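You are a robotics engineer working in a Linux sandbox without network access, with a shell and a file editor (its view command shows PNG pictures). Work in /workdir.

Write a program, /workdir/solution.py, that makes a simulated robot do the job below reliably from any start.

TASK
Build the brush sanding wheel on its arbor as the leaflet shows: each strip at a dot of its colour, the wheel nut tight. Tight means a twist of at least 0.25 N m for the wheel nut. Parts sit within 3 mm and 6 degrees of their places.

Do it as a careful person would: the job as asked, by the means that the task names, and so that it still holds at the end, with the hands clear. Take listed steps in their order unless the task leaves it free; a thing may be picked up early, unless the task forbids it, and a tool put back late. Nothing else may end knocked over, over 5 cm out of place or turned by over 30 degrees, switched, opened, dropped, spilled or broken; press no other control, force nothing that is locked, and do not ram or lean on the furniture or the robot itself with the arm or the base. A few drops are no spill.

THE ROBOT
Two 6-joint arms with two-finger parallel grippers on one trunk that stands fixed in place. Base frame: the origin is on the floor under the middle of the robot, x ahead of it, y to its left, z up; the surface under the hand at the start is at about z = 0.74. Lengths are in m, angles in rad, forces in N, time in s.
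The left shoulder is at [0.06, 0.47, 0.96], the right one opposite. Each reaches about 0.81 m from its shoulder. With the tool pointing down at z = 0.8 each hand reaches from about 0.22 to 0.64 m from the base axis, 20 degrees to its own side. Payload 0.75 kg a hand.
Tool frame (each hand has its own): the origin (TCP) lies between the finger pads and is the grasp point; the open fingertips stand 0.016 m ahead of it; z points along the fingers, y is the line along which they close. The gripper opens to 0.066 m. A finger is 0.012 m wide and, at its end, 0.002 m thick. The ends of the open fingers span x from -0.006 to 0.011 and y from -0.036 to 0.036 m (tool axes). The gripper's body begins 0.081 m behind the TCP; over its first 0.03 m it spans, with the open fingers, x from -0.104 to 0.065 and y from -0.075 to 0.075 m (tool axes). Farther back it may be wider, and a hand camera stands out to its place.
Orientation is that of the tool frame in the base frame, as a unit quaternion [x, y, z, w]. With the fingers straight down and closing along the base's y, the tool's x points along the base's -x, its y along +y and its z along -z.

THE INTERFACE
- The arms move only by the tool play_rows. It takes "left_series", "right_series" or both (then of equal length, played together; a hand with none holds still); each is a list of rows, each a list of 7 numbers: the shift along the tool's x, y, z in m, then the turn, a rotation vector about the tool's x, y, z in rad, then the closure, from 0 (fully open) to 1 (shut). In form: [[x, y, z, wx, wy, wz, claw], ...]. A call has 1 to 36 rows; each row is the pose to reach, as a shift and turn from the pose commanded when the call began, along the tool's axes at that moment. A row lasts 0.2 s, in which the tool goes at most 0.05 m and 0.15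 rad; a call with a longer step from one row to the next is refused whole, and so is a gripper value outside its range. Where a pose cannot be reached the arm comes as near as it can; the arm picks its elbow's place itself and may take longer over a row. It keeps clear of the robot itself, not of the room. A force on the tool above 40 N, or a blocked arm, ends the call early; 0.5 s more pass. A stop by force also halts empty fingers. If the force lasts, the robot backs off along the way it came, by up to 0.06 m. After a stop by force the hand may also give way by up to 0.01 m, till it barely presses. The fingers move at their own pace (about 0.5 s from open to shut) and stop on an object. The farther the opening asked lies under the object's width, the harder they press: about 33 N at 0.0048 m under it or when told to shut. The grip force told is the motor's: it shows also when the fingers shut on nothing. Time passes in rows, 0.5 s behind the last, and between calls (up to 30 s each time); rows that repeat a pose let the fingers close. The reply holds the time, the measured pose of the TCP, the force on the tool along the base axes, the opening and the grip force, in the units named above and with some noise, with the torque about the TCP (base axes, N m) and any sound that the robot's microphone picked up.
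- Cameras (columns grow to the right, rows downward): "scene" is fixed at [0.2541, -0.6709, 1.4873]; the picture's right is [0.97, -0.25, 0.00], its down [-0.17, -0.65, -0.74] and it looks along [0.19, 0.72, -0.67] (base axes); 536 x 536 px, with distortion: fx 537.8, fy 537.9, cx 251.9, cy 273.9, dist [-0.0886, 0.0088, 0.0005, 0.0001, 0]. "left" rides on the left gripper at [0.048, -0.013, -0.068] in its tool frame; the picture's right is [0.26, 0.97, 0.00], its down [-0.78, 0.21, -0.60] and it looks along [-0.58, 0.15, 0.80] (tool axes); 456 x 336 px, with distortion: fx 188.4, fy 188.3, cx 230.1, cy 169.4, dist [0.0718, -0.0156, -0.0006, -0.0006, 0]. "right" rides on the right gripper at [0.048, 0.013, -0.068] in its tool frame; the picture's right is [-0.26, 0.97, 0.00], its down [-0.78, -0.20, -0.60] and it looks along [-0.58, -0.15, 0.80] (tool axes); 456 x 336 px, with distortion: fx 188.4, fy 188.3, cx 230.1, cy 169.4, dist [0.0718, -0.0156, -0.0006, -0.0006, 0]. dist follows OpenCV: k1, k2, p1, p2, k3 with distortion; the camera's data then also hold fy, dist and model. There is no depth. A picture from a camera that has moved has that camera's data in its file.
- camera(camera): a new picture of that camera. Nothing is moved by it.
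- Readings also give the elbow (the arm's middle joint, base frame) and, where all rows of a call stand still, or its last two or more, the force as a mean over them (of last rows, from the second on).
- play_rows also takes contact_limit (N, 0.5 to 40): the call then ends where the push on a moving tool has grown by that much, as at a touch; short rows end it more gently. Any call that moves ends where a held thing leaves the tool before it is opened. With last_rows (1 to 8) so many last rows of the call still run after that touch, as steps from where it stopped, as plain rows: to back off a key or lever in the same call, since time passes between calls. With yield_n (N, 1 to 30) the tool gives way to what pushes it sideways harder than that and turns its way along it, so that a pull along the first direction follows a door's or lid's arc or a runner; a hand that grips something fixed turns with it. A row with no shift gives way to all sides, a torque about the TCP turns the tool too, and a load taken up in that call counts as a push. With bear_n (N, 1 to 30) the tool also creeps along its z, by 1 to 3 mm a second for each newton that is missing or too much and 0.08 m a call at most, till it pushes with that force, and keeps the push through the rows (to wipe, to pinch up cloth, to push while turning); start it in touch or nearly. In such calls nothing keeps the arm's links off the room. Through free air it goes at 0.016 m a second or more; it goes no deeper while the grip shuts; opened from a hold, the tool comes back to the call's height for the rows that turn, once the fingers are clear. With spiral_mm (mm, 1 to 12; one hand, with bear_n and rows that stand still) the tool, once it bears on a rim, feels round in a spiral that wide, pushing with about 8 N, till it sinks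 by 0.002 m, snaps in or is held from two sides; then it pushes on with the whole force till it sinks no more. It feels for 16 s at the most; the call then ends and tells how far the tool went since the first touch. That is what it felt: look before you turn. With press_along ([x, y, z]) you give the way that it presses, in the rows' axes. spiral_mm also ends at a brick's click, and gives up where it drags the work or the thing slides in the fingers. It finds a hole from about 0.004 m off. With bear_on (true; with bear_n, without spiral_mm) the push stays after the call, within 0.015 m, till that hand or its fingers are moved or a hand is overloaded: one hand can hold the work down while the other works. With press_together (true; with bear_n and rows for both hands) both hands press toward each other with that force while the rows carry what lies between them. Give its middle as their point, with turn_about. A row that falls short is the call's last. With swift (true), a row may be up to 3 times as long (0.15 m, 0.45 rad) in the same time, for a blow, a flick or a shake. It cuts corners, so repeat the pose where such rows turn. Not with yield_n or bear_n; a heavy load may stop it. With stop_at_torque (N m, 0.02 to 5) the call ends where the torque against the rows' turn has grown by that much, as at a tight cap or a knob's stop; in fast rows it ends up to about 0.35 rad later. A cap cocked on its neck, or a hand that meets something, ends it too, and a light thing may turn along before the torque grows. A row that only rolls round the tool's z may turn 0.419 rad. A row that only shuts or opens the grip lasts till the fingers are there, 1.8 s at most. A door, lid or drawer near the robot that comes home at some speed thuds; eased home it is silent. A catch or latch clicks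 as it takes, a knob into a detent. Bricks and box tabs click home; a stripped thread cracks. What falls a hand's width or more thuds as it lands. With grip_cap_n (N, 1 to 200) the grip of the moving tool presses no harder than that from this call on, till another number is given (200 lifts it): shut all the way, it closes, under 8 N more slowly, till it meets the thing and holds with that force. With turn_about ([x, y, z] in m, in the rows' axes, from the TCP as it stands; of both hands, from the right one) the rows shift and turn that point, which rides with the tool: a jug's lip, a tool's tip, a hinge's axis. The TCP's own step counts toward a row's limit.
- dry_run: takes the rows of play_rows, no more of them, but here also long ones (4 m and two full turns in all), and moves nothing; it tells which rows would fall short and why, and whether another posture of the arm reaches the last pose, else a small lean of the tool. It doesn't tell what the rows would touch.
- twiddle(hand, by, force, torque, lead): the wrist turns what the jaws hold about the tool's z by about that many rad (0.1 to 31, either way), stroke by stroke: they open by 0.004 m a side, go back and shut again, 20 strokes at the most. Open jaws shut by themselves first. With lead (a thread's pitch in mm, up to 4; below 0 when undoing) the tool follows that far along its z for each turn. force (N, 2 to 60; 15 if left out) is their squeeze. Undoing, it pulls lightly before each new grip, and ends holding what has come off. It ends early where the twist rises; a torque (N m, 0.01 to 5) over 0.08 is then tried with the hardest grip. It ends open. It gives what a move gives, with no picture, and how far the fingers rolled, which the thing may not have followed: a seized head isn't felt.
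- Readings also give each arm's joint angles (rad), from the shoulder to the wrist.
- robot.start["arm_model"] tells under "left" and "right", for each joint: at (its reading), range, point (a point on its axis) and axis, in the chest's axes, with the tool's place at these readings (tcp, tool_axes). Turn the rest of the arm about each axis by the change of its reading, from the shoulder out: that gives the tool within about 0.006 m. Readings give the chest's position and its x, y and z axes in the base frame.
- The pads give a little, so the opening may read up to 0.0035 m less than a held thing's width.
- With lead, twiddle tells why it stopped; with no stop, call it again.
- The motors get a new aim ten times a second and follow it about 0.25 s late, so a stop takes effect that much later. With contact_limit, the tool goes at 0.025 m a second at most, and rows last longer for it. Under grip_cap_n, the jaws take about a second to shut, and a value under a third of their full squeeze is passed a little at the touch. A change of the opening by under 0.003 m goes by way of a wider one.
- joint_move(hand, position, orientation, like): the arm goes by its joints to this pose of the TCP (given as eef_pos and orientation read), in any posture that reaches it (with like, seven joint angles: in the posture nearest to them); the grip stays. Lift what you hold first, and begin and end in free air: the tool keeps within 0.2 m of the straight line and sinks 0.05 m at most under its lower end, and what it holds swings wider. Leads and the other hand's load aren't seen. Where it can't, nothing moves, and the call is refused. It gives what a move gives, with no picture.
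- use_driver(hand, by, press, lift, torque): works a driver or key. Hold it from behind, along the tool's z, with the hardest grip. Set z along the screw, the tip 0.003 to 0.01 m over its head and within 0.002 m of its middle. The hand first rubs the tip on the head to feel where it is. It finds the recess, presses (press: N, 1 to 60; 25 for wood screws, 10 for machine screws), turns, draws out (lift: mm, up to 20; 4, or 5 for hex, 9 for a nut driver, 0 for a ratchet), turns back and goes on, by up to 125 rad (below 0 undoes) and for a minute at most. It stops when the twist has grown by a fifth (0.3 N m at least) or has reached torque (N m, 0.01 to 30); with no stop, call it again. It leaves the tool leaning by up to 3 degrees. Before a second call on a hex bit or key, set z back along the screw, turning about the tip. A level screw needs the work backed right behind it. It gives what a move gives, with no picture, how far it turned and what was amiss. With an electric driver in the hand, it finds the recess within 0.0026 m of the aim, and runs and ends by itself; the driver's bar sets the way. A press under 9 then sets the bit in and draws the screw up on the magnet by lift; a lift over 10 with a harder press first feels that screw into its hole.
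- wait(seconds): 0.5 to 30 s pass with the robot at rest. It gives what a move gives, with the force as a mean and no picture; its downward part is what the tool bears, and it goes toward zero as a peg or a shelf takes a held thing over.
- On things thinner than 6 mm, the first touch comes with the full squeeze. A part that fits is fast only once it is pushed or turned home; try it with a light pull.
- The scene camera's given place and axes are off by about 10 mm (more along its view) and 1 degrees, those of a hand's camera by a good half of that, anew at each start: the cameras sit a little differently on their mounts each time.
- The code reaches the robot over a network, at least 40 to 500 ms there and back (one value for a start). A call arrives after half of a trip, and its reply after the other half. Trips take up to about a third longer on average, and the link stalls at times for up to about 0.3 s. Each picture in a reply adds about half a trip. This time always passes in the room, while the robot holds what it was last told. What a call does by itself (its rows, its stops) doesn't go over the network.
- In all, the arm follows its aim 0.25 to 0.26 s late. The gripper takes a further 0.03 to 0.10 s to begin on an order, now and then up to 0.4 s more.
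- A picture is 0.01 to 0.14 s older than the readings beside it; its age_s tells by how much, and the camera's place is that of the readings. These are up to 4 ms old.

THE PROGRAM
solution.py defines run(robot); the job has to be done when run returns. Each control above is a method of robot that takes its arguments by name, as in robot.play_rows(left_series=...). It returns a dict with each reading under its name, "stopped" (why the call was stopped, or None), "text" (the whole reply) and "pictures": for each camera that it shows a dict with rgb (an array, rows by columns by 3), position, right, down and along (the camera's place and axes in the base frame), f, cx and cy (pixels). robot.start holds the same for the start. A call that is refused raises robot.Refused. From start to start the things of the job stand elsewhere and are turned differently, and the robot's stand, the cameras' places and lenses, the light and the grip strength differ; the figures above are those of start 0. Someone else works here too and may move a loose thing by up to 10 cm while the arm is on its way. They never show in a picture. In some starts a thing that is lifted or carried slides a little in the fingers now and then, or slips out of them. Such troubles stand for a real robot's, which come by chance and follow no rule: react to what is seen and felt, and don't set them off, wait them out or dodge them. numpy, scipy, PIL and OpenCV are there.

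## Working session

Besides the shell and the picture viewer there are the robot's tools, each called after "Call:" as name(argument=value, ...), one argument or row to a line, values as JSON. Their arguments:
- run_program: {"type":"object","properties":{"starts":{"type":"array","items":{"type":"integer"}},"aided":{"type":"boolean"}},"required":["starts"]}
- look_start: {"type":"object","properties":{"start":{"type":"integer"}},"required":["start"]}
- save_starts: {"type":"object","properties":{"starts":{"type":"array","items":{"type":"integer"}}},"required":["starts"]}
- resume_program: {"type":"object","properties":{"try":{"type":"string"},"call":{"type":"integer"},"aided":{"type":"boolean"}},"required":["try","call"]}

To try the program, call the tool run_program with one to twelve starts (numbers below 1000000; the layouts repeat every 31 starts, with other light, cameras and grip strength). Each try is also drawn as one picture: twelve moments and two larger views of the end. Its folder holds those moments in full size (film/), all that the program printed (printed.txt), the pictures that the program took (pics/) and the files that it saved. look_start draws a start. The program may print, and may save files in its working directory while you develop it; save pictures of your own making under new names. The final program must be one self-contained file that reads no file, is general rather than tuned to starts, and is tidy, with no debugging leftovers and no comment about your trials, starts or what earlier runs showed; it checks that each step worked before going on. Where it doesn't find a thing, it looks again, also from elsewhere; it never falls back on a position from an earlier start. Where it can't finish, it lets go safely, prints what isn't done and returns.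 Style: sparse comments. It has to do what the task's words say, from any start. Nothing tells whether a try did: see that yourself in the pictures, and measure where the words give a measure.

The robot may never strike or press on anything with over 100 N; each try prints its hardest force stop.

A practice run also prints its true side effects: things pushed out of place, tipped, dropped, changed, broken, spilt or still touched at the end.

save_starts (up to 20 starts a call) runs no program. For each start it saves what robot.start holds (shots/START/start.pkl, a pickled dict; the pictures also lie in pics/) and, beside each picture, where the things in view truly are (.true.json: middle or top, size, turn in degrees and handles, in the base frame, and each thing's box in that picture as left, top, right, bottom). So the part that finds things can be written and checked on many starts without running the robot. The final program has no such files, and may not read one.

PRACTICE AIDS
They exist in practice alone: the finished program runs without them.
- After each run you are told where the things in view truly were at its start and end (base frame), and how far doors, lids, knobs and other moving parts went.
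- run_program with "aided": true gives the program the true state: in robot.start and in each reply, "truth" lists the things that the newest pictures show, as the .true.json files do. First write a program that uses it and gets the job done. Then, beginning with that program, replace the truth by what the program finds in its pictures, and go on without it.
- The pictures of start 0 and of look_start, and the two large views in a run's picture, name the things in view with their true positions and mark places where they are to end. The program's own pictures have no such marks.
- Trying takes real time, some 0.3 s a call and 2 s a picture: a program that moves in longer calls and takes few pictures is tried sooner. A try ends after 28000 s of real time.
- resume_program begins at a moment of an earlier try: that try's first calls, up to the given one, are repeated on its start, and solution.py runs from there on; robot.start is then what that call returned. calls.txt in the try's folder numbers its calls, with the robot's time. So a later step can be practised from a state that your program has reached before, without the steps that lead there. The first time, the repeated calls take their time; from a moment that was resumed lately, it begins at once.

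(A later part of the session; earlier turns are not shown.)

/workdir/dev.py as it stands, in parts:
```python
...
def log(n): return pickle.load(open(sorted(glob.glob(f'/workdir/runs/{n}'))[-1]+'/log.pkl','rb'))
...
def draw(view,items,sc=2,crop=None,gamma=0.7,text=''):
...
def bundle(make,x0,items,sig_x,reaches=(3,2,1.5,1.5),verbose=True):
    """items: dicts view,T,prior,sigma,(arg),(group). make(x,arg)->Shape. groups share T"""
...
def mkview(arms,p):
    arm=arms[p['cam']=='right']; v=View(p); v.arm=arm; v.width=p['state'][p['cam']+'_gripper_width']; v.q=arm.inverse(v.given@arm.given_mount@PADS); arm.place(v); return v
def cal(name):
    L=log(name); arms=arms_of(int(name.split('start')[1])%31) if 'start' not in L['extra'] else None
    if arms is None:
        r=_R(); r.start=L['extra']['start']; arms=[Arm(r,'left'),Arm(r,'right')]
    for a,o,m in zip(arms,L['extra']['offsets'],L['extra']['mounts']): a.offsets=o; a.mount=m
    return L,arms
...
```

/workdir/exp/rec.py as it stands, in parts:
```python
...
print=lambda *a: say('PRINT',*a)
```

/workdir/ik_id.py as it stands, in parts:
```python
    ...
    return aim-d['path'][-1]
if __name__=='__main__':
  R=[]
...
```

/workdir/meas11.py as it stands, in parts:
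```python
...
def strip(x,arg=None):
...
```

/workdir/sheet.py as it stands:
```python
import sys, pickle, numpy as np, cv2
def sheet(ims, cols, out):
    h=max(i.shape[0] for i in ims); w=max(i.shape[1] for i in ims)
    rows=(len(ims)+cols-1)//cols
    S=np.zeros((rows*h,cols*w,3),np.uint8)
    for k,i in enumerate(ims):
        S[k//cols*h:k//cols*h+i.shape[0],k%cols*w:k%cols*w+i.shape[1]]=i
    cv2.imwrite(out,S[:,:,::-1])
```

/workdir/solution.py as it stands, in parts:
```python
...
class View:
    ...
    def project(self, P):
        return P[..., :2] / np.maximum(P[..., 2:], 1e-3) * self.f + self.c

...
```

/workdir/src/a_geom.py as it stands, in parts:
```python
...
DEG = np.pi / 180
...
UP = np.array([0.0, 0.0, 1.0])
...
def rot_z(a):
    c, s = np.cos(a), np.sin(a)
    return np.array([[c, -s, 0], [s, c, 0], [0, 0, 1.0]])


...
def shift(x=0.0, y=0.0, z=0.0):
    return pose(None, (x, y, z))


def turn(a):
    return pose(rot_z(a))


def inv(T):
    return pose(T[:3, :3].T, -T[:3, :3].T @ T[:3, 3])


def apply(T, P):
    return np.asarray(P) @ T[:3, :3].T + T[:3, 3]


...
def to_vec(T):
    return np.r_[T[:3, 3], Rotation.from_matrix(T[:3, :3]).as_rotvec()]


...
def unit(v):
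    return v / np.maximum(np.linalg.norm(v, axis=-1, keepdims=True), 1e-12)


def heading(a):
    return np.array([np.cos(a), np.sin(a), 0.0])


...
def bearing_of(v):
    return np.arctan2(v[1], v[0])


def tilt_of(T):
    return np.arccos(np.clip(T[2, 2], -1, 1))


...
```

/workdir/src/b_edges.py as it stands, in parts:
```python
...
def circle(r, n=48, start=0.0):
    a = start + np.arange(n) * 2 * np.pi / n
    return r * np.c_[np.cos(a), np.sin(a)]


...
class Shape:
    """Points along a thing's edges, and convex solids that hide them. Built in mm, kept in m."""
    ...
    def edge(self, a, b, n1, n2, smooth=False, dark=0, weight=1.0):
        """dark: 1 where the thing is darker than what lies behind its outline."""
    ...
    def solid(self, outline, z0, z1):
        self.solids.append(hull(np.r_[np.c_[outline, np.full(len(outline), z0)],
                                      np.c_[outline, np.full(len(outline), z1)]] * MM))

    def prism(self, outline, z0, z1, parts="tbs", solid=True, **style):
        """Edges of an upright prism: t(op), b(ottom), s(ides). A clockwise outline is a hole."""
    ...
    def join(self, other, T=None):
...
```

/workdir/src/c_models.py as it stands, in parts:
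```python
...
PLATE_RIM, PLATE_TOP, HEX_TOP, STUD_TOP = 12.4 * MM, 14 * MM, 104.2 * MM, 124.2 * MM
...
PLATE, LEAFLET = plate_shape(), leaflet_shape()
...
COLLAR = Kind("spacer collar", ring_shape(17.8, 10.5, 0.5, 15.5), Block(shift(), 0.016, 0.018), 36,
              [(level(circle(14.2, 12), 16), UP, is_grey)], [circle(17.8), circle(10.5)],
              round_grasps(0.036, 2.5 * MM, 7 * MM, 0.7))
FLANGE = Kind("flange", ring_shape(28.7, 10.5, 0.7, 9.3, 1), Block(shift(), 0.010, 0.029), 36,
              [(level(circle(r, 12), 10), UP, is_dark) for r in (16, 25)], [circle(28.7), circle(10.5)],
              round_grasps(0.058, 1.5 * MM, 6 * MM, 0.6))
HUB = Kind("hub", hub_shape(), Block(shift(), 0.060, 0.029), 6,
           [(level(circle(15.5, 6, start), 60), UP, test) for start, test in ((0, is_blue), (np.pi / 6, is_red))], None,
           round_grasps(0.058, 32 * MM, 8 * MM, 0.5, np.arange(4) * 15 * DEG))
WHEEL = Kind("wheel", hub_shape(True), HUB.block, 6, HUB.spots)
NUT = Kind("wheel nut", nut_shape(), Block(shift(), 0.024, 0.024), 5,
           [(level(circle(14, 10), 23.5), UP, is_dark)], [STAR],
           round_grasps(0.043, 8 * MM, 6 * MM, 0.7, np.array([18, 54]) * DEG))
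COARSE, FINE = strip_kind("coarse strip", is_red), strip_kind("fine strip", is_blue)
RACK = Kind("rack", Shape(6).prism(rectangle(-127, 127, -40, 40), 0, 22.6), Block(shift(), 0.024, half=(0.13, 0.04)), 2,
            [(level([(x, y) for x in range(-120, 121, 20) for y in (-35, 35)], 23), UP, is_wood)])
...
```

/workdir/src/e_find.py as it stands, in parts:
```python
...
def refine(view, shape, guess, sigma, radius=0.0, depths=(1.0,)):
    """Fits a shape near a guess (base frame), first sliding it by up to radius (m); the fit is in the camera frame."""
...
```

```bash
cd /workdir && sed -n 12,122p runs/018_start1/out.txt | cut -c1-130 | grep -v miss
```

```text
hub [543.7 -166.5 738.7 -20]
flange [425.3 117.0 738.9 -0]
flange [712.2 277.7 739.1 0]
wheel nut [428.1 -106.4 738.4 27]
spacer collar [258.9 110.5 740.7 -0]
rack [507.5 383.2 740.0 -138]
rack [557.0 -299.0 740.0 -6]
plate [525.9 32.3 739.6 0] [array([  9. ,   3.2,   0.3, -31.8,  -7.7,  16.8]), array([ 26.2,   4.5,  -3.3, -65.5, -13.4, -79.6])]
>attempt spacer collar . . @52 t84
 >slide_on spacer collar @52 t84
  >route spacer collar . 0.1352 @52 t84
   = (0.9631 left g(0,40) [0.0 0.0 0.0 0] [525.9 32.3 753.6 110] 0)
  >pick left spacer collar g(0,40) [0.0 0.0 0.0 0] @52 t84
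   see#24 spacer collar 0.66 85 [ 1.3  1.2 -0.3  8.9 -9.6  0. ]
  >check_hold left @60 t125
   see#25 spacer collar 0.68 79 [  2.1   0.9  -0.2  -1.7 -21.9   0. ]
  >enter left [525.9 32.3 843.8 110] 0.0009 0.005 @62 t127
   >sunk left [525.9 32.3 843.8 110] @67 t149
    = 0.002119
   >sunk left [525.9 32.3 843.8 110] @68 t152
    = 0.002838
   = False
  >check_hold left @69 t154
   see#26 spacer collar 0.35 78 [  4.5   0.2  -1.4 -11.  -20.9   0. ]
   see#26 spacer collar 0.26 77 [ 4.4 -2.7  7.4  5.6 44.9 -0. ]
   see#26 spacer collar 0.28 76 [-1.2 -1.9  5.1 18.8 36.  -0. ]
   see#26 spacer collar 0.53 77 [   3.1   -0.1    0.6    8.5 -144.    -0. ]
   see#26 spacer collar 0.29 78 [ 5.7  0.4 -1.7 -7.4 12.8  0. ]
   see#26 spacer collar 0.52 77 [  2.6   0.2  -0.    8.2 -23.1  -0. ]
   see#26 spacer collar 0.23 76 [  1.7  -1.9  -5.1 -18.3  11.7   0. ]
   see#26 spacer collar 0.35 50 [ 1.2  0.3 -2.1 -6.9 43.7 -0. ]
  >enter left [525.9 32.3 843.8 110] 0.0009 0.005 @71 t155
   >sunk left [525.9 32.3 843.8 110] @74 t169
    = 0.0008271
   >sunk left [525.9 32.3 843.8 110] @75 t171
    = 0.003661
   = False
  >check_hold left @76 t174
   see#27 spacer collar 0.36 76 [  1.5  -0.2   4.2 -29.2 -10.7  -0. ]
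   see#27 spacer collar 0.38 75 [  7.1   1.5   4.2 -47.8 -18.5  -0. ]
   see#27 spacer collar 0.28 78 [ -0.3  -1.1   5.8  21.5 -54.1   0. ]
   see#27 spacer collar 0.29 39 [  0.   -0.4   0.6   3.1 -76.3   0. ]
   see#27 spacer collar 0.30 77 [  1.6  -0.3   2.3 -25.8 -45.    0. ]
   see#27 spacer collar 0.32 39 [-1.5 -0.5  0.  13.5 37.8  0. ]
   see#27 spacer collar 0.31 78 [-0.8 -0.5 -1.1 -2.8 46.2 -0.1]
   see#27 spacer collar 0.32 62 [-2.5 -0.3 -2.2 32.  45.  -0. ]
   ! Lost the spacer collar sits askew in the hand
  ! Lost the spacer collar sits askew in the hand
PRINT Trying again: the spacer collar sits askew in the hand.
 >put_aside left @77 t174
  >set_down left [370.0 0.0 740.0 150] 0.0572 @78 t176
 >is_seated spacer collar @85 t199
  see#28 spacer collar 0.11 86 [-2.2 -1.1  0.9 -0.  -2.1  0. ]
  see#29 spacer collar 0.05 86 [-0.5  0.4 -0.3  0.2  0.2 -0. ]
  see#30 spacer collar 0.09 86 [-2.6  0.1 -1.1 -0.1 -2.2  0. ]
  = False
 >search spacer collar @92 t216
  >spot . spacer collar @100 t240
   = True
 >slide_on spacer collar @100 t240
  >route spacer collar . 0.1352 @100 t240
   = (1.023 left g(0,40) [0.0 0.0 0.0 80] [525.9 32.3 753.6 110] 0)
  >pick left spacer collar g(0,40) [0.0 0.0 0.0 80] @100 t240
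   see#34 spacer collar 0.67 85 [  2.8   1.4  -0.4 -10.4   9.2  -0. ]
  >check_hold left @109 t265
   see#35 spacer collar 0.69 79 [  1.9   0.8   0.   -0.8 -18.6  -0. ]
  >enter left [525.9 32.3 843.8 110] 0.0009 0.005 @111 t266
   >sunk left [525.9 32.3 843.8 110] @114 t280
    = 0.001358
   >sunk left [525.9 32.3 843.8 110] @115 t282
    = 0.00276
   = False
  >check_hold left @116 t285
   see#36 spacer collar 0.26 77 [  1.6  -0.1  -1.5   5.3 -24.2   0. ]
   see#36 spacer collar 0.27 77 [  1.5  -0.1  -1.5   5.9 -23.1   0. ]
   see#36 spacer collar 0.28 76 [ -1.3  -1.6  -3.2   2.7 -63.6   0.1]
   see#36 spacer collar 0.57 77 [   3.5    0.6    0.7   -1.  -122.    -0. ]
   see#36 spacer collar 0.27 76 [ -1.9  -2.5   5.6 -27.3  21.5  -0. ]
   see#36 spacer collar 0.55 77 [ 2.1  0.6 -0.1 -1.6  5.6 -0. ]
   see#36 spacer collar 0.23 78 [  3.4  -0.8  -3.4 -17.3 -56.1  -0. ]
   see#36 spacer collar 0.56 76 [-2.2  1.1 -2.5 15.2 76.7 -0. ]
  >enter left [525.9 32.3 843.8 110] 0.0009 0.005 @118 t286
   >sunk left [525.9 32.3 843.8 110] @120 t295
    = 0.000219
   >sunk left [525.9 32.3 843.8 110] @121 t298
    = 0.003839
   = False
  >check_hold left @122 t300
   see#37 spacer collar 0.38 77 [  3.5   0.1   4.3   8.2 -37.5  -0. ]
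   see#37 spacer collar 0.41 76 [  3.5   0.1   4.5   6.2 -14.3  -0. ]
   see#37 spacer collar 0.37 75 [  4.5   1.6   4.4  23.4 -31.4   0. ]
   see#37 spacer collar 0.34 39 [ -0.1  -1.1   0.9  12.  -99.2  -0. ]
   see#37 spacer collar 0.29 77 [ -0.4  -0.8   1.6 -15.8   1.    0. ]
   see#37 spacer collar 0.36 39 [-1.3 -1.1 -0.  14.5 12.  -0. ]
   see#37 spacer collar 0.28 79 [  1.8  -0.5   0.8 -22.3  16.8  -0. ]
   see#37 spacer collar 0.33 61 [ 0.2 -0.  -3.8 28.1 -4.3  0. ]
   ! Lost the spacer collar sits askew in the hand
  ! Lost the spacer collar sits askew in the hand
PRINT Trying again: the spacer collar sits askew in the hand.
```

```bash
cd /workdir && cat > fv.py <<'E'
# usage: fv.py run scale cols idx[:crop] ... draws best fit of each kind in each picture
from dev import *
L,arms=cal(sys.argv[1]); sc=float(sys.argv[2]); cols=int(sys.argv[3]); K={k.name:k for k in (COLLAR,FLANGE,HUB,NUT,COARSE,FINE,RACK,WHEEL)}
ims=[]
for a in sys.argv[4:]:
    crop=None
    if ':' in a: a,c=a.split(':'); crop=tuple(map(int,c.split(',')))
    n=int(a); v=mkview(arms,L['pics'][n]); best={}
    for m,k,g,T,s in L['extra']['fits']:
        if m==n and (k not in best or s>best[k][1]+0.1): best[k]=(T,s)
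    ims.append(draw(v,[(K[k].shape,T) for k,(T,s) in best.items()],sc,crop,text=f'{n} '+' '.join('%.2f'%s for T,s in best.values())))
sheet(ims,cols,'v/a.png')
E
python3 fv.py 018_start1 2 3 24:150,40,340,200 25:170,70,360,230 26:170,70,360,230 27:170,70,360,230 36:170,70,360,230 37:170,70,360,230
```

```text
(no output)
```

View /workdir/v/a.png

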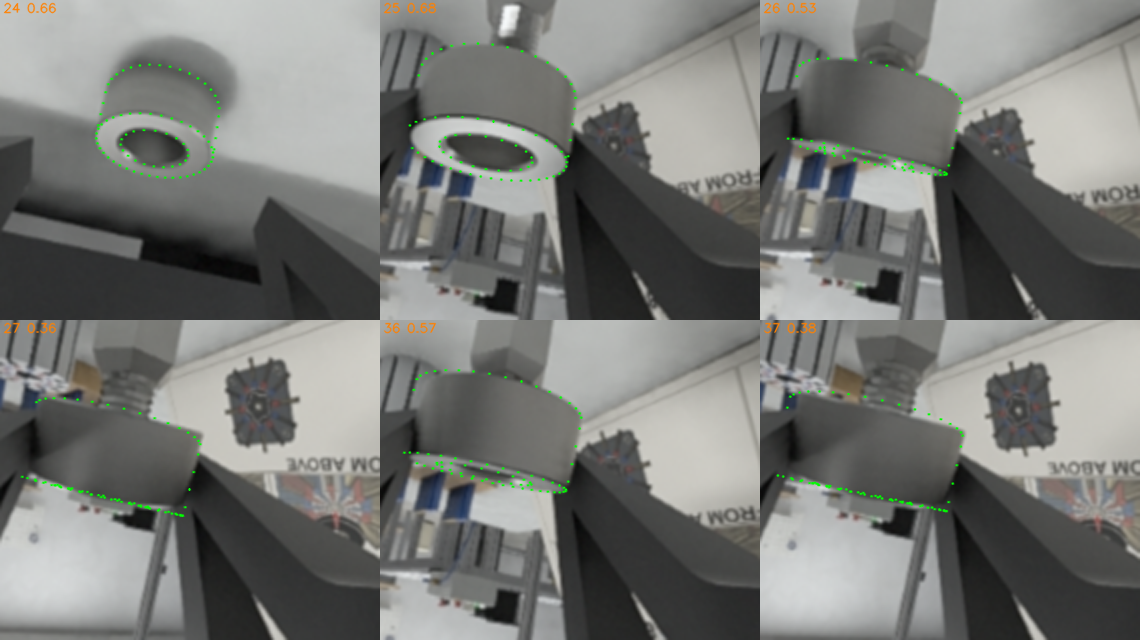

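```bash
cd /workdir && cat > ar.py <<'E'
from dev import *
import re
ims=[]
for run in ['018_start%d'%s for s in (0,1,2,3,4,5,13,23)]:
    L,arms=cal(run); plate=L['extra']['plate']; K={k.name:k for k in (COLLAR,FLANGE,HUB,NUT)}
    lines=open(f'runs/{run}/out.txt').read().split('\n'); done=set()
    for n,k,g,T,s in L['extra']['fits']:
        p=L['pics'][n]
        if p['tag']!='check_hold' or k not in K or n in done: continue
        done.add(n); v=mkview(arms,p); W=v.T@T
        if np.hypot(*(W[:2,3]-plate[:2,3]))>0.02: continue
        v.blockers.append((T,K[k].shape.solids))
        f=refine(v,PLATE,plate,[0.003]*3+[0.012]*3,0.003)
        d=apply(v.T@f.T,[0,0,HEX_TOP])-apply(plate,[0,0,HEX_TOP]); b=bearing_of(-v.tool[:3,2])
        i=next(j for j,l in enumerate(lines) if f'see#{n} ' in l); res=[]
        for l in lines[i:]:
            if '>check_hold' in l or 'checkpoint' in l or 'PRINT' in l: break
            if re.match(r'\s*= ',l): res.append(l.strip()[2:8])
        print(run[4:],n,k[:4],'%.2f'%s,'plate %.2f %d'%(f.score,f.count),(rot_z(-b)@d*1000).round(1),(to_vec(inv(plate)@v.T@f.T)[3:]*1000).round(),res[:5])
        if run[4:] in('start1','start2','start0') and len(ims)<6 and s>0.55: ims.append(draw(v,[(PLATE,f.T),(K[k].shape,T)],1,(40,0,440,260),text=f'{run} {n}'))
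sheet(ims,3,'v/a.png')
E
python3 ar.py
```

```text
start0 25 spac 0.49 plate 0.69 91 [-0.4 -0.1 -0.2] [ 1. -1. -3.] ['0.0010', '0.0098', 'True', '-0.001', 'True']
start0 28 flan 0.61 plate 0.73 78 [-0.3 -0.4 -0. ] [ 2. -3.  2.] ['0.0025', '0.0071', 'True', '-0.008']
start0 36 flan 0.70 plate 0.72 73 [-0.3 -0.4  0.1] [ 2. -4.  0.] ['0.0017', '0.0059', 'True', '-0.012']
start0 44 flan 0.66 plate 0.77 76 [ 0.  -0.2  0.5] [ 2. -3.  2.] ['0.0030', '0.0094', 'True', '0.0011', 'True']
start0 47 hub 0.92 plate 1.00 11 [-0.6 -1.   0.1] [ 0. -0. -0.] ['0.0074', '0.0074', 'True', '0.0012', 'True']
start1 25 spac 0.68 plate 0.72 70 [ 0.1 -0.1  0.3] [4. 1. 0.] ['0.0021', '0.0028', 'False']
start1 26 spac 0.35 plate 0.83 60 [0.  0.2 0.3] [ 1. -1. -1.] ['0.0008', '0.0036', 'False']
start1 27 spac 0.36 plate 0.84 45 [-0.1  0.2 -0.4] [-3.  0. -1.] []
start1 35 spac 0.69 plate 0.74 65 [-0.3  0.1  0.4] [ 3.  0. -0.] ['0.0013', '0.0027', 'False']
start1 36 spac 0.26 plate 0.87 61 [0.2 0.1 0.3] [ 3.  0. -1.] ['0.0002', '0.0038', 'False']
start1 37 spac 0.38 plate 0.83 43 [-0.2  0.2 -0.3] [-3. -0. -1.] []
start1 45 spac 0.67 plate 0.74 62 [-0.  -0.1 -0.6] [-1. -2.  1.] ['0.0022', '0.0069', 'True', '-0.002', 'True']
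start1 48 flan 0.66 plate 0.74 72 [ 0.4 -0.1  0.4] [ 0. -1.  2.] ['0.0078', '0.0078', 'True', '0.0013', 'True']
start1 51 hub 0.53 plate 0.00 0 [-0.  0.  0.] [0. 0. 0.] ['0.0060', '0.0060', 'True', '0.0006', 'True']
start2 25 spac 0.70 plate 0.67 85 [ 0.1 -0.1  0.1] [ 3. -1.  3.] ['0.0002', '0.0056', 'True', '-0.009']
start3 25 spac 0.82 plate 0.78 104 [-0.3  0.3  0.5] [ 3. -2. -2.] ['0.0005', '0.0022', 'False']
start3 26 spac 0.34 plate 0.81 115 [-0.3  0.2  0.3] [ 4. -1. -2.] ['0.0090', '0.0090', 'True', '0.0003', 'True']
start3 29 flan 0.63 plate 0.66 136 [-0.7  0.4  0. ] [ 0.  2. -2.] ['0.0036', '0.0056', 'True', '-0.009']
start3 37 flan 0.76 plate 0.65 138 [-0.8  0.3 -0.1] [ 0.  2. -3.] ['0.0074', '0.0074', 'True', '0.0010', 'True']
start3 40 hub 0.21 plate 0.80 79 [1.5 0.5 0.9] [ 1. -7.  3.] ['0.0076', '0.0076', 'True', '-0.002', 'True']
start3 131 flan 0.14 plate 0.27 111 [ 0.8 -0.1  0.7] [-4.  2. -0.] []
start3 139 flan 0.47 plate 0.30 119 [ 1.1 -2.7 -1.5] [-9. 21.  7.] ['0.0019', '0.0024', 'True', '-0.001', 'True']
start3 142 whee 0.52 plate 0.18 103 [ 0.7 -1.2 -2.7] [-11.  12.   3.] ['False', '0.1183', 'False', '0.1188', 'False']
start4 25 spac 0.75 plate 0.76 68 [-0.5 -0.6 -0.2] [ 3. -5.  5.] ['0.0004', '0.0020', 'False']
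start4 26 spac 0.66 plate 0.82 62 [-0.5 -0.7  0. ] [ 2. -5.  3.] ['-4.24e', '0.0021', 'False']
start4 27 spac 0.56 plate 0.81 57 [-0.9 -0.6 -0.1] [ 2. -4.  3.] ['0.0013', '0.0110', 'True', '0.0006', 'True']
start4 30 flan 0.44 plate 0.65 74 [ 0.4 -0.3  0.9] [ 4. -6. -1.] ['0.0072', '0.0072', 'True', '0.0004', 'True']
start4 33 hub 0.13 plate 0.00 0 [ 0. -0.  0.] [0. 0. 0.] ['0.0058', '0.0058', 'True', '-0.003', 'True']
start5 25 spac 0.59 plate 0.60 59 [ 0.2 -0.2  0.9] [ 5. -7.  4.] ['0.0008', '0.0100', 'True', '-0.000', 'True']
start5 28 flan 0.53 plate 0.57 55 [ 0.9 -0.3  1.3] [ 4. -9.  3.] ['0.0081', '0.0081', 'True', '0.0001', 'True']
start5 31 hub 0.88 plate 0.17 6 [-0.6 -0.6  0.5] [ 0. -0. -0.] ['0.0087', '0.0087', 'True', '0.0006', 'True']
start13 25 spac 0.78 plate 0.75 106 [-0.1  0.4  0.2] [ 2. -1.  3.] ['0.0096', '0.0096', 'True', '4.906e', 'True']
start13 28 flan 0.71 plate 0.74 108 [ 0.6 -0.4  0.2] [ 4. -7.  2.] ['0.0008', '0.0086', 'True', '-0.001', 'True']
start13 33 hub 0.66 plate 0.81 28 [ 1.  -0.7 -0.5] [ 0. -1.  2.] ['0.0086', '0.0086', 'True', '0.0002', 'True']
start23 29 spac 0.66 plate 0.78 97 [0.5 0.2 0.1] [ 1. -3.  0.] ['0.0006', '0.0022', 'False']
start23 30 spac 0.29 plate 0.86 93 [0.4 0.4 0.3] [3. 1. 0.] ['-0.001', '0.0008', 'False']
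start23 31 spac 0.56 plate 0.82 81 [-0.3  0.2  0.1] [-1. -0.  0.] ['-0.000', '0.0009', 'False']
start23 32 spac 0.22 plate 0.82 70 [-0.3  0.2  0.1] [0. 1. 1.] ['-0.002', '0.0002', 'False']
start23 33 spac 0.32 plate 0.70 53 [-0.2  0.4 -0.2] [-0.  1.  4.] ['0.0072', '0.0072', 'True']
```

View /workdir/v/a.png

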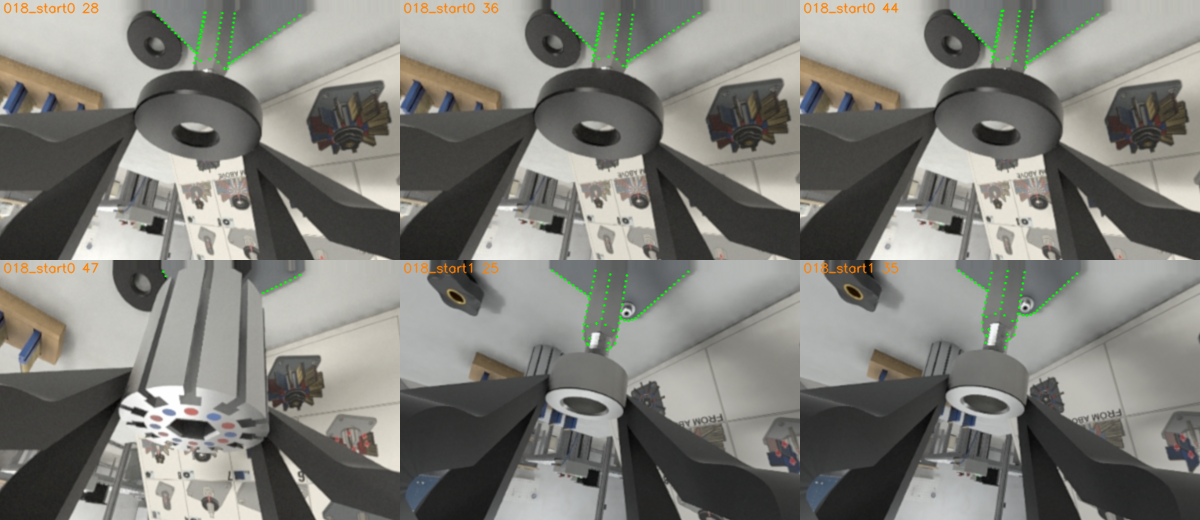

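```bash
cd /workdir && cat > ar2.py <<'E'
from dev import *
import re
TP={13:(0.575,0.132),23:(0.575,0.032)}
for s in (0,1,2,3,4,5,13,23):
    run='018_start%d'%s
    L,arms=cal(run); plate=L['extra']['plate']; K={k.name:k for k in (COLLAR,FLANGE,HUB,NUT)}
    tp=np.r_[TP.get(s,(0.525,0.032)),0.74]
    lines=open(f'runs/{run}/out.txt').read().split('\n'); done=set()
    for n,k,g,T,sc in L['extra']['fits']:
        p=L['pics'][n]
        if p['tag']!='check_hold' or k not in K or n in done: continue
        done.add(n); v=mkview(arms,p); W=v.T@T; G=v.T@g
        if np.hypot(*(W[:2,3]-plate[:2,3]))>0.02: continue
        tr=p['truth']; tr=tr['things'] if isinstance(tr,dict) else tr
        c=apply(W,K[k].middle); t=min([t for t in tr if k in t['name']] or [None],key=lambda t:t and np.linalg.norm(t['centre']-c))
        if t is None: print('none'); continue
        b=bearing_of(-v.tool[:3,2]); R=rot_z(-b)
        e=lambda W:(R@((apply(W,K[k].middle)-plate[:3,3])-(t['centre']-tp))*1000).round(1)
        i=next(j for j,l in enumerate(lines) if f'see#{n} ' in l); res=[]
        for l in lines[i:]:
            if '>check_hold' in l or 'checkpoint' in l or 'PRINT' in l: break
            if re.match(r'\s*= ',l): res.append(l.strip()[2:8])
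        print(run[4:],n,k[:4],'%.2f'%sc,'prior err',e(G),'fit err',e(W),'tilt',t['tilt'],'%.0f %.0f'%(tilt_of(G)/DEG,tilt_of(W)/DEG),res[:4])
E
python3 ar2.py
```

```text
start0 25 spac 0.49 prior err [ 0.7 -0.5  0.6] fit err [ 0.9 -0.7  0.1] tilt 1 1 2 ['0.0010', '0.0098', 'True', '-0.001']
start0 28 flan 0.61 prior err [-0.5 -0.2 -1.2] fit err [ 0.4 -0.2 -0.8] tilt 0 0 0 ['0.0025', '0.0071', 'True', '-0.008']
start0 36 flan 0.70 prior err [-1.2  0.1 -0.9] fit err [-0.2  0.1 -1. ] tilt 0 0 0 ['0.0017', '0.0059', 'True', '-0.012']
start0 44 flan 0.66 prior err [-1.1 -0.1 -0.7] fit err [-0.  -0.  -0.8] tilt 0 0 0 ['0.0030', '0.0094', 'True', '0.0011']
start0 47 hub 0.92 prior err [-1.  -0.1  0. ] fit err [-0.1 -0.  -0.2] tilt 0 1 1 ['0.0074', '0.0074', 'True', '0.0012']
start1 25 spac 0.68 prior err [1.2 0.1 0.6] fit err [3.1 1.  0.5] tilt 0 0 1 ['0.0021', '0.0028', 'False']
start1 26 spac 0.35 prior err [ 0.4  1.2 -0.7] fit err [ 4.7  1.6 -2.2] tilt 15 0 1 ['0.0008', '0.0036', 'False']
start1 27 spac 0.36 prior err [ 2.   1.1 -1.8] fit err [3.4 1.2 2.4] tilt 13 0 2 []
start1 35 spac 0.69 prior err [1.1 0.  1. ] fit err [2.9 0.8 1. ] tilt 0 0 1 ['0.0013', '0.0027', 'False']
start1 36 spac 0.26 prior err [ 1.5  0.2 -1.1] fit err [ 2.9  0.1 -2.6] tilt 13 0 1 ['0.0002', '0.0038', 'False']
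start1 37 spac 0.38 prior err [ 2.   1.6 -1.9] fit err [5.2 1.5 2.3] tilt 15 0 2 []
start1 45 spac 0.67 prior err [1.  0.1 0.8] fit err [3.4 1.  0.7] tilt 0 0 1 ['0.0022', '0.0069', 'True', '-0.002']
start1 48 flan 0.66 prior err [-0.8 -0.5  0.2] fit err [ 0.7 -0.6 -0.5] tilt 0 0 1 ['0.0078', '0.0078', 'True', '0.0013']
start1 51 hub 0.53 prior err [-0.1 -0.8  0.5] fit err [ 0.1 -0.7 -0.3] tilt 1 1 1 ['0.0060', '0.0060', 'True', '0.0006']
start2 25 spac 0.70 prior err [ 1.7  0.2 -0.4] fit err [ 1.7  0.5 -0. ] tilt 1 1 1 ['0.0002', '0.0056', 'True', '-0.009']
start3 25 spac 0.82 prior err [ 1.   0.5 -0. ] fit err [2.9 1.2 0.4] tilt 0 0 1 ['0.0005', '0.0022', 'False']
start3 26 spac 0.34 prior err [ 1.4  0.7 -1. ] fit err [2.1 0.6 1.3] tilt 13 0 5 ['0.0090', '0.0090', 'True', '0.0003']
start3 29 flan 0.63 prior err [-0.5 -0.1  0. ] fit err [ 1.6 -0.3  0.6] tilt 0 0 1 ['0.0036', '0.0056', 'True', '-0.009']
start3 37 flan 0.76 prior err [-0.9  0.3  0.2] fit err [0.4 0.1 0.2] tilt 1 1 0 ['0.0074', '0.0074', 'True', '0.0010']
start3 40 hub 0.21 prior err [ 0.2  0.  -0.1] fit err [ 0.6  0.1 -0.2] tilt 1 1 1 ['0.0076', '0.0076', 'True', '-0.002']
start3 131 flan 0.14 prior err [-0.2  0.7 -0.1] fit err [2.7 0.5 0.5] tilt 1 1 1 []
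start3 139 flan 0.47 prior err [-0.   0.1 -0.9] fit err [1.5 0.4 0. ] tilt 1 1 1 ['0.0019', '0.0024', 'True', '-0.001']
none
start4 25 spac 0.75 prior err [ 0.7 -0.3 -0.7] fit err [ 0.5 -0.3 -1.6] tilt 1 0 4 ['0.0004', '0.0020', 'False']
start4 26 spac 0.66 prior err [-0.7 -1.2 -1.8] fit err [ 1.  -0.9  0.3] tilt 5 0 4 ['-4.24e', '0.0021', 'False']
start4 27 spac 0.56 prior err [-0.1 -0.7 -1.2] fit err [ 1.5 -0.3 -0.1] tilt 9 0 9 ['0.0013', '0.0110', 'True', '0.0006']
start4 30 flan 0.44 prior err [-0.4 -1.  -0.8] fit err [ 0.2 -0.9 -0.2] tilt 0 0 0 ['0.0072', '0.0072', 'True', '0.0004']
start4 33 hub 0.13 prior err [-1.1 -0.6 -1.4] fit err [-0.6 -0.5 -1.2] tilt 0 1 0 ['0.0058', '0.0058', 'True', '-0.003']
start5 25 spac 0.59 prior err [-0.3 -0.7 -0.6] fit err [ 1.  -0.6  0.2] tilt 1 1 2 ['0.0008', '0.0100', 'True', '-0.000']
start5 28 flan 0.53 prior err [-1.2 -0.6 -0.7] fit err [-0.9 -1.2 -1.1] tilt 0 0 1 ['0.0081', '0.0081', 'True', '0.0001']
start5 31 hub 0.88 prior err [ 0.6 -0.1 -0.6] fit err [ 1.  -0.1 -0.5] tilt 1 1 1 ['0.0087', '0.0087', 'True', '0.0006']
start13 25 spac 0.78 prior err [ 0.5  0.  -0. ] fit err [ 0. -0.  0.] tilt 1 1 0 ['0.0096', '0.0096', 'True', '4.906e']
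start13 28 flan 0.71 prior err [ 2.  -0.7 -1.2] fit err [ 1.2 -0.6  0. ] tilt 0 0 0 ['0.0008', '0.0086', 'True', '-0.001']
start13 33 hub 0.66 prior err [-0.1 -0.6 -1.7] fit err [ 0.6 -0.7 -0.7] tilt 1 1 1 ['0.0086', '0.0086', 'True', '0.0002']
start23 29 spac 0.66 prior err [ 2.8  0.6 -0.2] fit err [1.8 0.9 0.4] tilt 1 1 1 ['0.0006', '0.0022', 'False']
start23 30 spac 0.29 prior err [ 0.7  0.7 -0.3] fit err [ 1.7  0.7 -2.9] tilt 14 0 3 ['-0.001', '0.0008', 'False']
start23 31 spac 0.56 prior err [ 0.8  1.1 -1.1] fit err [1.2 1.3 0.9] tilt 8 0 5 ['-0.000', '0.0009', 'False']
start23 32 spac 0.22 prior err [0.6 0.8 0.3] fit err [1.3 0.3 0.4] tilt 12 0 4 ['-0.002', '0.0002', 'False']
start23 33 spac 0.32 prior err [ 1.1  1.  -3.1] fit err [-4.9 -0.3  1.2] tilt 9 1 2 ['0.0072', '0.0072', 'True']
```

```bash
cd /workdir && grep -l "spiral\|bear_n\|contact_limit" exp/*.py runs/*/solution.py; cat > ar3.py <<'E'
from dev import *
ims=[]
for s,n in ((1,25),(3,25),(13,25),(0,28),(3,29),(13,28)):
    L,arms=cal(f'018_start{s}'); v=mkview(arms,L['pics'][n]); m,k,g,T,sc=next(f for f in L['extra']['fits'] if f[0]==n)
    K=COLLAR if 'coll' in k else FLANGE
    c=v.project(apply(T,K.middle)).astype(int); h=(55,45) if K is COLLAR else (73,60)
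    im=draw(v,[(K.shape,T)],4 if K is COLLAR else 3,(c[0]-h[0],c[1]-h[1],c[0]+h[0],c[1]+h[1]),gamma=0.55,text=f'{s} {n}')
    ims.append(cv2.resize(im,(440,360)))
sheet(ims,3,'v/a.png')
for s in (1,2,3,4):
    L=log(f'018_start{s}')
    for i,(n,kw,r,tag) in enumerate(L['log'][:75]):
        if tag in('enter','slide_on','put_aside') and n=='play_rows': print(s,i+1,tag,len(kw['left_series']),np.array(r['left_eef_pos'])*1000,r['left_wrist_force'],r['left_gripper_width'],r['left_finger_force'])
E
python3 ar3.py | head -48
```

```text
exp/e4.py
runs/006_start0/solution.py
runs/013_start14/solution.py
1 59 slide_on 17 [526.4  37.3 908.3] [-4.6, 3.5, 2.7] 0.0352 32.8
1 60 slide_on 8 [525.6  36.2 893.6] [0.5, -0.6, 4.6] 0.0352 32.5
1 62 slide_on 4 [527.   35.2 877.8] [-1.4, 1.8, 3.5] 0.0352 33.3
1 63 enter 19 [526.8  34.9 870. ] [-4.9, 4.3, 4.4] 0.0352 32.7
1 64 enter 19 [527.4  33.  872.3] [-1.3, 0.9, 5.1] 0.0352 32.7
1 65 enter 19 [527.4  35.4 870.4] [1.1, -1.2, 3.3] 0.0352 33.2
1 66 enter 19 [527.1  35.2 869.6] [-12.7, 9.4, 2.3] 0.0352 33.1
1 67 enter 20 [529.   32.5 866.7] [-14.2, 10.2, 6.7] 0.0344 30.5
1 68 enter 10 [529.3  32.5 866. ] [-13.5, 10.5, 13.4] 0.034 29.8
1 69 slide_on 9 [528.7  32.8 878.4] [1.3, -0.5, 3.4] 0.034 30.4
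1 71 slide_on 3 [530.9  36.1 877.8] [14.0, -8.5, -9.3] 0.034 30.3
1 72 enter 19 [531.   36.4 873.4] [-0.1, 1.3, 4.0] 0.034 30.1
1 73 enter 19 [529.8  35.4 872.5] [-2.4, 2.9, 3.8] 0.034 29.8
1 74 enter 21 [531.3  35.5 868.1] [-4.9, 5.1, 8.1] 0.034 29.9
1 75 enter 10 [531.4  34.9 865.3] [-16.1, 12.3, 14.6] 0.034 30.2
2 60 slide_on 27 [523.6  27.6 907.2] [-0.7, 2.1, 2.4] 0.0351 32.8
2 61 slide_on 8 [522.1  27.2 890.7] [-0.6, 1.4, 3.8] 0.0351 32.9
2 63 slide_on 4 [523.1  28.4 873.8] [0.7, -3.1, 3.5] 0.0351 32.6
2 64 enter 19 [521.9  27.3 865.1] [-2.5, 4.0, 3.9] 0.0351 33.0
2 65 enter 19 [522.8  27.  867.8] [-0.3, 1.3, 3.6] 0.0351 32.9
2 66 enter 19 [522.8  27.  867. ] [2.4, -2.7, 3.0] 0.0351 33.3
2 67 enter 19 [523.3  27.3 866.7] [-3.3, 3.9, 3.0] 0.0351 33.5
2 68 enter 21 [524.7  25.5 864.3] [-2.7, 2.6, 8.5] 0.0349 33.4
2 69 enter 11 [525.1  25.2 858.9] [-3.5, 3.4, 9.4] 0.0342 30.2
2 70 slide_on 23 [530.9  22.1 784.1] [-1.0, 2.1, 7.3] 0.0328 32.1
2 71 put_aside 22 [530.6  22.1 783.9] [0.6, 0.7, -1.4] 0.0325 31.8
2 73 put_aside 22 [530.2  22.4 784.7] [-0.8, 0.3, 0.1] 0.0325 31.4
2 75 put_aside 22 [529.6  22.7 785.5] [-0.7, 0.6, 0.2] 0.0325 32.3
3 59 slide_on 27 [524.7  35.1 907.4] [-9.2, 6.4, 0.8] 0.0345 22.0
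3 60 slide_on 8 [525.2  34.4 896. ] [2.2, -2.0, 4.5] 0.0345 22.1
3 62 slide_on 4 [525.7  32.6 879.8] [2.7, -2.8, 4.2] 0.0345 22.1
3 63 enter 19 [526.7  33.7 870.8] [3.4, -1.4, 4.0] 0.0345 22.3
3 64 enter 19 [526.9  33.6 870.8] [-0.2, 0.7, 4.7] 0.0345 21.9
3 65 enter 21 [527.8  32.9 867.8] [-4.7, 5.4, 10.3] 0.0345 21.5
3 66 enter 10 [528.1  32.2 866. ] [-3.2, 5.0, 13.7] 0.0343 21.8
3 67 slide_on 9 [527.4  33.3 876.6] [3.3, -0.8, 4.3] 0.0343 21.6
3 69 slide_on 2 [528.   37.8 874.1] [15.1, -11.8, -7.9] 0.0343 21.5
3 70 enter 19 [527.2  36.6 870.9] [1.4, -1.5, 3.1] 0.0343 21.2
3 71 enter 20 [527.4  38.3 857. ] [0.1, 0.5, 4.5] 0.0343 21.2
3 72 slide_on 22 [528.5  39.2 774. ] [-17.2, 14.6, 14.9] 0.0345 21.1
3 73 slide_on 3 [532.1  39.4 773.5] [-5.0, 5.9, 6.5] 0.0582 0.3
3 74 slide_on 5 [523.   67.4 798.6] [9.9, -8.0, -10.0] 0.0582 0.0
4 59 slide_on 14 [521.4  30.5 903.3] [-7.6, 4.6, 1.5] 0.0342 33.3
4 60 slide_on 8 [521.1  31.2 887.7] [0.8, 0.0, 5.0] 0.0342 33.1
4 62 slide_on 3 [519.9  30.4 871.9] [17.1, -12.9, -6.1] 0.0342 33.3
4 63 enter 19 [518.6  31.8 863.4] [-3.1, 2.7, 3.9] 0.0342 32.6
4 64 enter 19 [520.3  30.7 865.4] [-0.9, 0.8, 3.8] 0.0342 33.5
4 65 enter 19 [520.6  31.1 867. ] [0.2, 0.8, 4.0] 0.0342 33.2
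```

View /workdir/v/a.png

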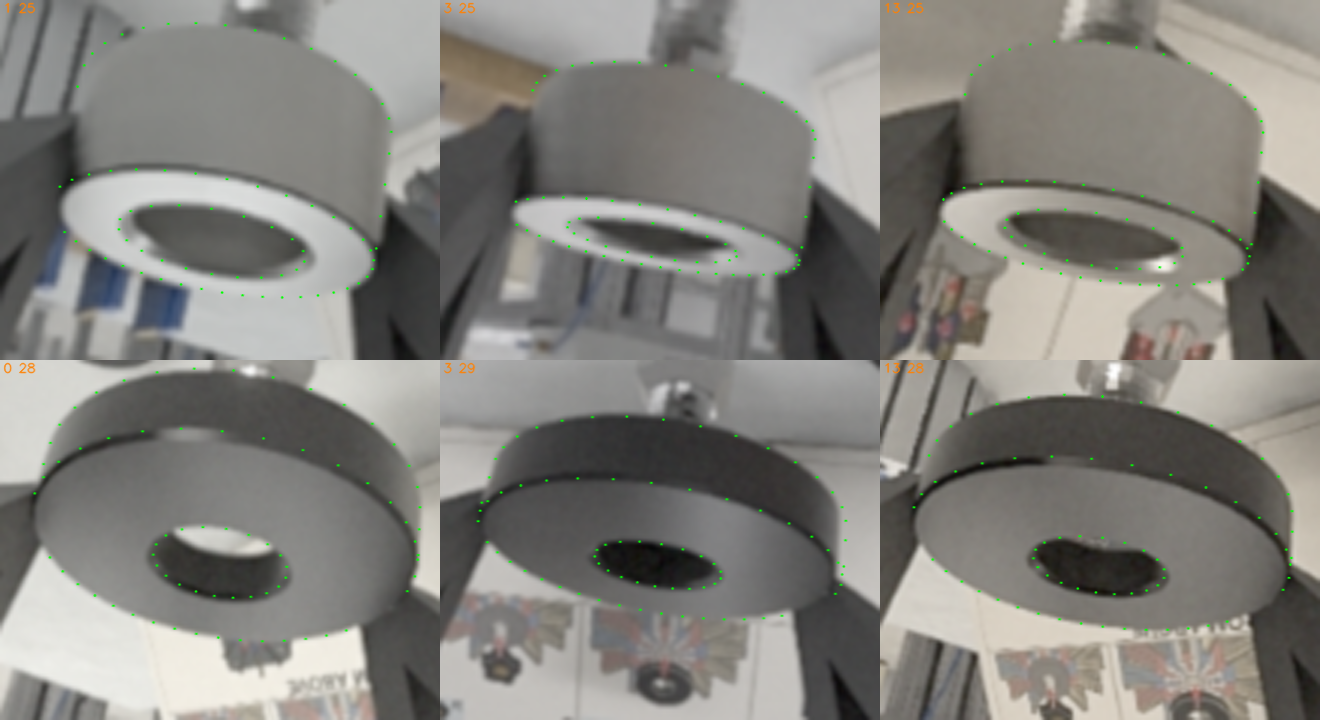

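```bash
cd /workdir && cat > meas13.py <<'E'
from dev import *
def lathe(s,profile,sharp,n=40,**style):
    P=np.array(profile,float); d=unit(np.diff(P,axis=0)); N=np.c_[d[:,1],-d[:,0]]
    a=np.arange(n+1)*2*np.pi/n; m=a[:-1]+np.pi/n
    for i in range(1,len(P)-1):
        r,z=P[i]; r=r/np.cos(np.pi/n)
        for k in range(0,n,1 if P[i][0]>13 else 2):
            s.edge(r*heading(a[k])+z*UP,r*heading(a[k+1])+z*UP,*(N[j,0]*heading(m[k])+N[j,1]*UP for j in (i-1,i)),smooth=i not in sharp,**style)
    return s
def ring(x,dark,H):
    R,c,b,d=x[:4]
    s=lathe(Shape(9),[(b,0),(R-c,0),(R,c),(R,H-c),(R-c,H),(b+d,H),(b,H-d),(b,0)],sharp=(4,6),dark=dark)
    s.spacing=3
    s.prism(circle(R,72),c,H-c,'s',solid=False,dark=dark); s.solid(circle(R-c-0.3,24),0.3,H-d-0.3)
    return s
TP={13:(0.575,0.132),23:(0.575,0.032)}
data={'spacer collar':[],'flange':[]}
for s in (0,1,2,3,4,5,13,23):
    L,arms=cal('018_start%d'%s); plate=L['extra']['plate']; tp=np.r_[TP.get(s,(0.525,0.032)),0.74]; done=set()
    for n,k,g,T,sc in L['extra']['fits']:
        p=L['pics'][n]
        if k not in data or n in done or p['tag'] not in('check_hold','is_seated','pick'): continue
        done.add(n); v=mkview(arms,p); W=v.T@g; K=COLLAR if 'coll' in k else FLANGE
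        tr=p['truth']; tr=tr['things'] if isinstance(tr,dict) else tr
        c=apply(W,K.middle); t=min([t for t in tr if k in t['name']] or [None],key=lambda t:t and np.linalg.norm(t['centre']-c))
        if t is None or t['tilt']>1 or np.linalg.norm(t['centre']-c)>0.02 or sc<0.3 and p['tag']!='check_hold': continue
        true=shift(*(t['centre']-tp+plate[:3,3]-K.middle))@turn(bearing_of(-v.tool[:3,2]))
        data[k].append((s,n,p['tag'],v,true,np.hypot(*(true[:2,3]-plate[:2,3]))<0.02))
pickle.dump(None,open('/tmp/x','wb'))
if __name__=='__main__':
  for k,x0,dark,H in (('spacer collar',[18,0.7,10.4,1.2],0,16),('flange',[29,0.8,10.4,0.3],1,10)):
    items=[dict(view=v,T=inv(v.T)@t,prior=inv(v.T)@t,sigma=[0.0005]*3+[0.01,0.01,0.001] if near else [0.002,0.002,0.001,0.01,0.01,0.001]) for s,n,tag,v,t,near in data[k]]
    x=bundle(lambda x,a:ring(x,dark,H),x0,items,[0.02,0.3,0.4,0.4],(4,3,2,1.5,1.5))
    for sh,name in ((ring(x,dark,H),'new'),((COLLAR if H==16 else FLANGE).shape,'old')):
      for tag in ('check_hold','is_seated','pick'):
        E=[];S=[]
        for s,n,tg,v,t,near in data[k]:
            if tg!=tag: continue
            for d in ((0.0015,0,0),(-0.0015,0.0005,0.0005)):
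                f=refine(v,sh,t@shift(*d),[0.004]*3+[0.03,0.03,0.002],0.002); E.append(to_vec(inv(t)@v.T@f.T)[:5]*1000); S.append(f.score)
        print(k,name,tag,len(E),'mean',np.mean(E,0).round(1),'sd',np.std(E,0).round(1),'score %.2f min %.2f'%(np.mean(S),np.min(S)))
E
python3 meas13.py
```

```text
4 rms 1.356 [17.97  0.55 10.53  0.66]
3 rms 0.695 [17.97  0.46 10.6   0.58]
2 rms 0.481 [17.97  0.46 10.71  0.43]
1.5 rms 0.369 [17.97  0.49 10.93  0.19]
1.5 rms 0.328 [17.97  0.49 11.08  0.08]
sd [0.02 0.04 0.04 0.04]
spacer collar new check_hold 22 mean [ 0.3  0.  -0.5 -3.2 -8.3] sd [0.4 0.4 0.4 3.8 7.4] score 0.86 min 0.74
spacer collar new is_seated 12 mean [-0.1 -0.1 -0.7  4.2 -0.3] sd [0.6 0.8 0.4 5.6 4.9] score 0.66 min 0.54
spacer collar new pick 22 mean [ -0.   -0.   -1.3   1.2 -10.5] sd [ 1.1  0.8  0.6  7.4 10.9] score 0.77 min 0.50
spacer collar old check_hold 22 mean [  1.9   0.4   0.3  -1.7 -17.4] sd [ 1.2  0.6  0.5  7.5 19. ] score 0.70 min 0.58
spacer collar old is_seated 12 mean [ 0.8 -0.  -0.3  0.2 -8.7] sd [ 0.4  0.8  0.4  7.  11.9] score 0.59 min 0.51
spacer collar old pick 22 mean [ 0.8 -0.  -0.7 -1.2  5.7] sd [ 1.2  0.8  0.7 11.   9.5] score 0.72 min 0.53
4 rms 1.332 [28.93  0.6  10.68 -0.12]
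3 rms 0.576 [28.92  0.55 11.1  -0.1 ]
2 rms 0.368 [28.92  0.62 11.34 -0.18]
1.5 rms 0.295 [28.92  0.71 11.4  -0.21]
1.5 rms 0.285 [28.92  0.74 11.41 -0.22]
sd [0.02 0.03 0.09 0.08]
flange new check_hold 22 mean [-0.4 -0.3 -1.  -2.2 -4.7] sd [0.4 0.4 0.4 5.2 8.7] score 0.73 min 0.48
flange new is_seated 14 mean [-0.5 -0.3 -1.1 -0.3 -1.4] sd [0.6 0.6 0.3 2.  3.5] score 0.66 min 0.62
flange new pick 34 mean [-0.3 -0.1 -1.6  1.7 -4.4] sd [0.5 0.5 0.3 2.8 2.3] score 0.76 min 0.70
flange old check_hold 22 mean [ 0.7 -0.3 -0.3 -4.3 -1.3] sd [0.8 0.5 0.5 6.1 9.4] score 0.66 min 0.53
flange old is_seated 14 mean [ 0.2 -0.2 -0.6 -4.3  7.3] sd [0.7 0.5 0.2 3.1 2.5] score 0.59 min 0.52
flange old pick 34 mean [ 1.1  0.1 -0.7  1.2  1.3] sd [0.8 0.5 0.5 4.6 5.7] score 0.74 min 0.66
```

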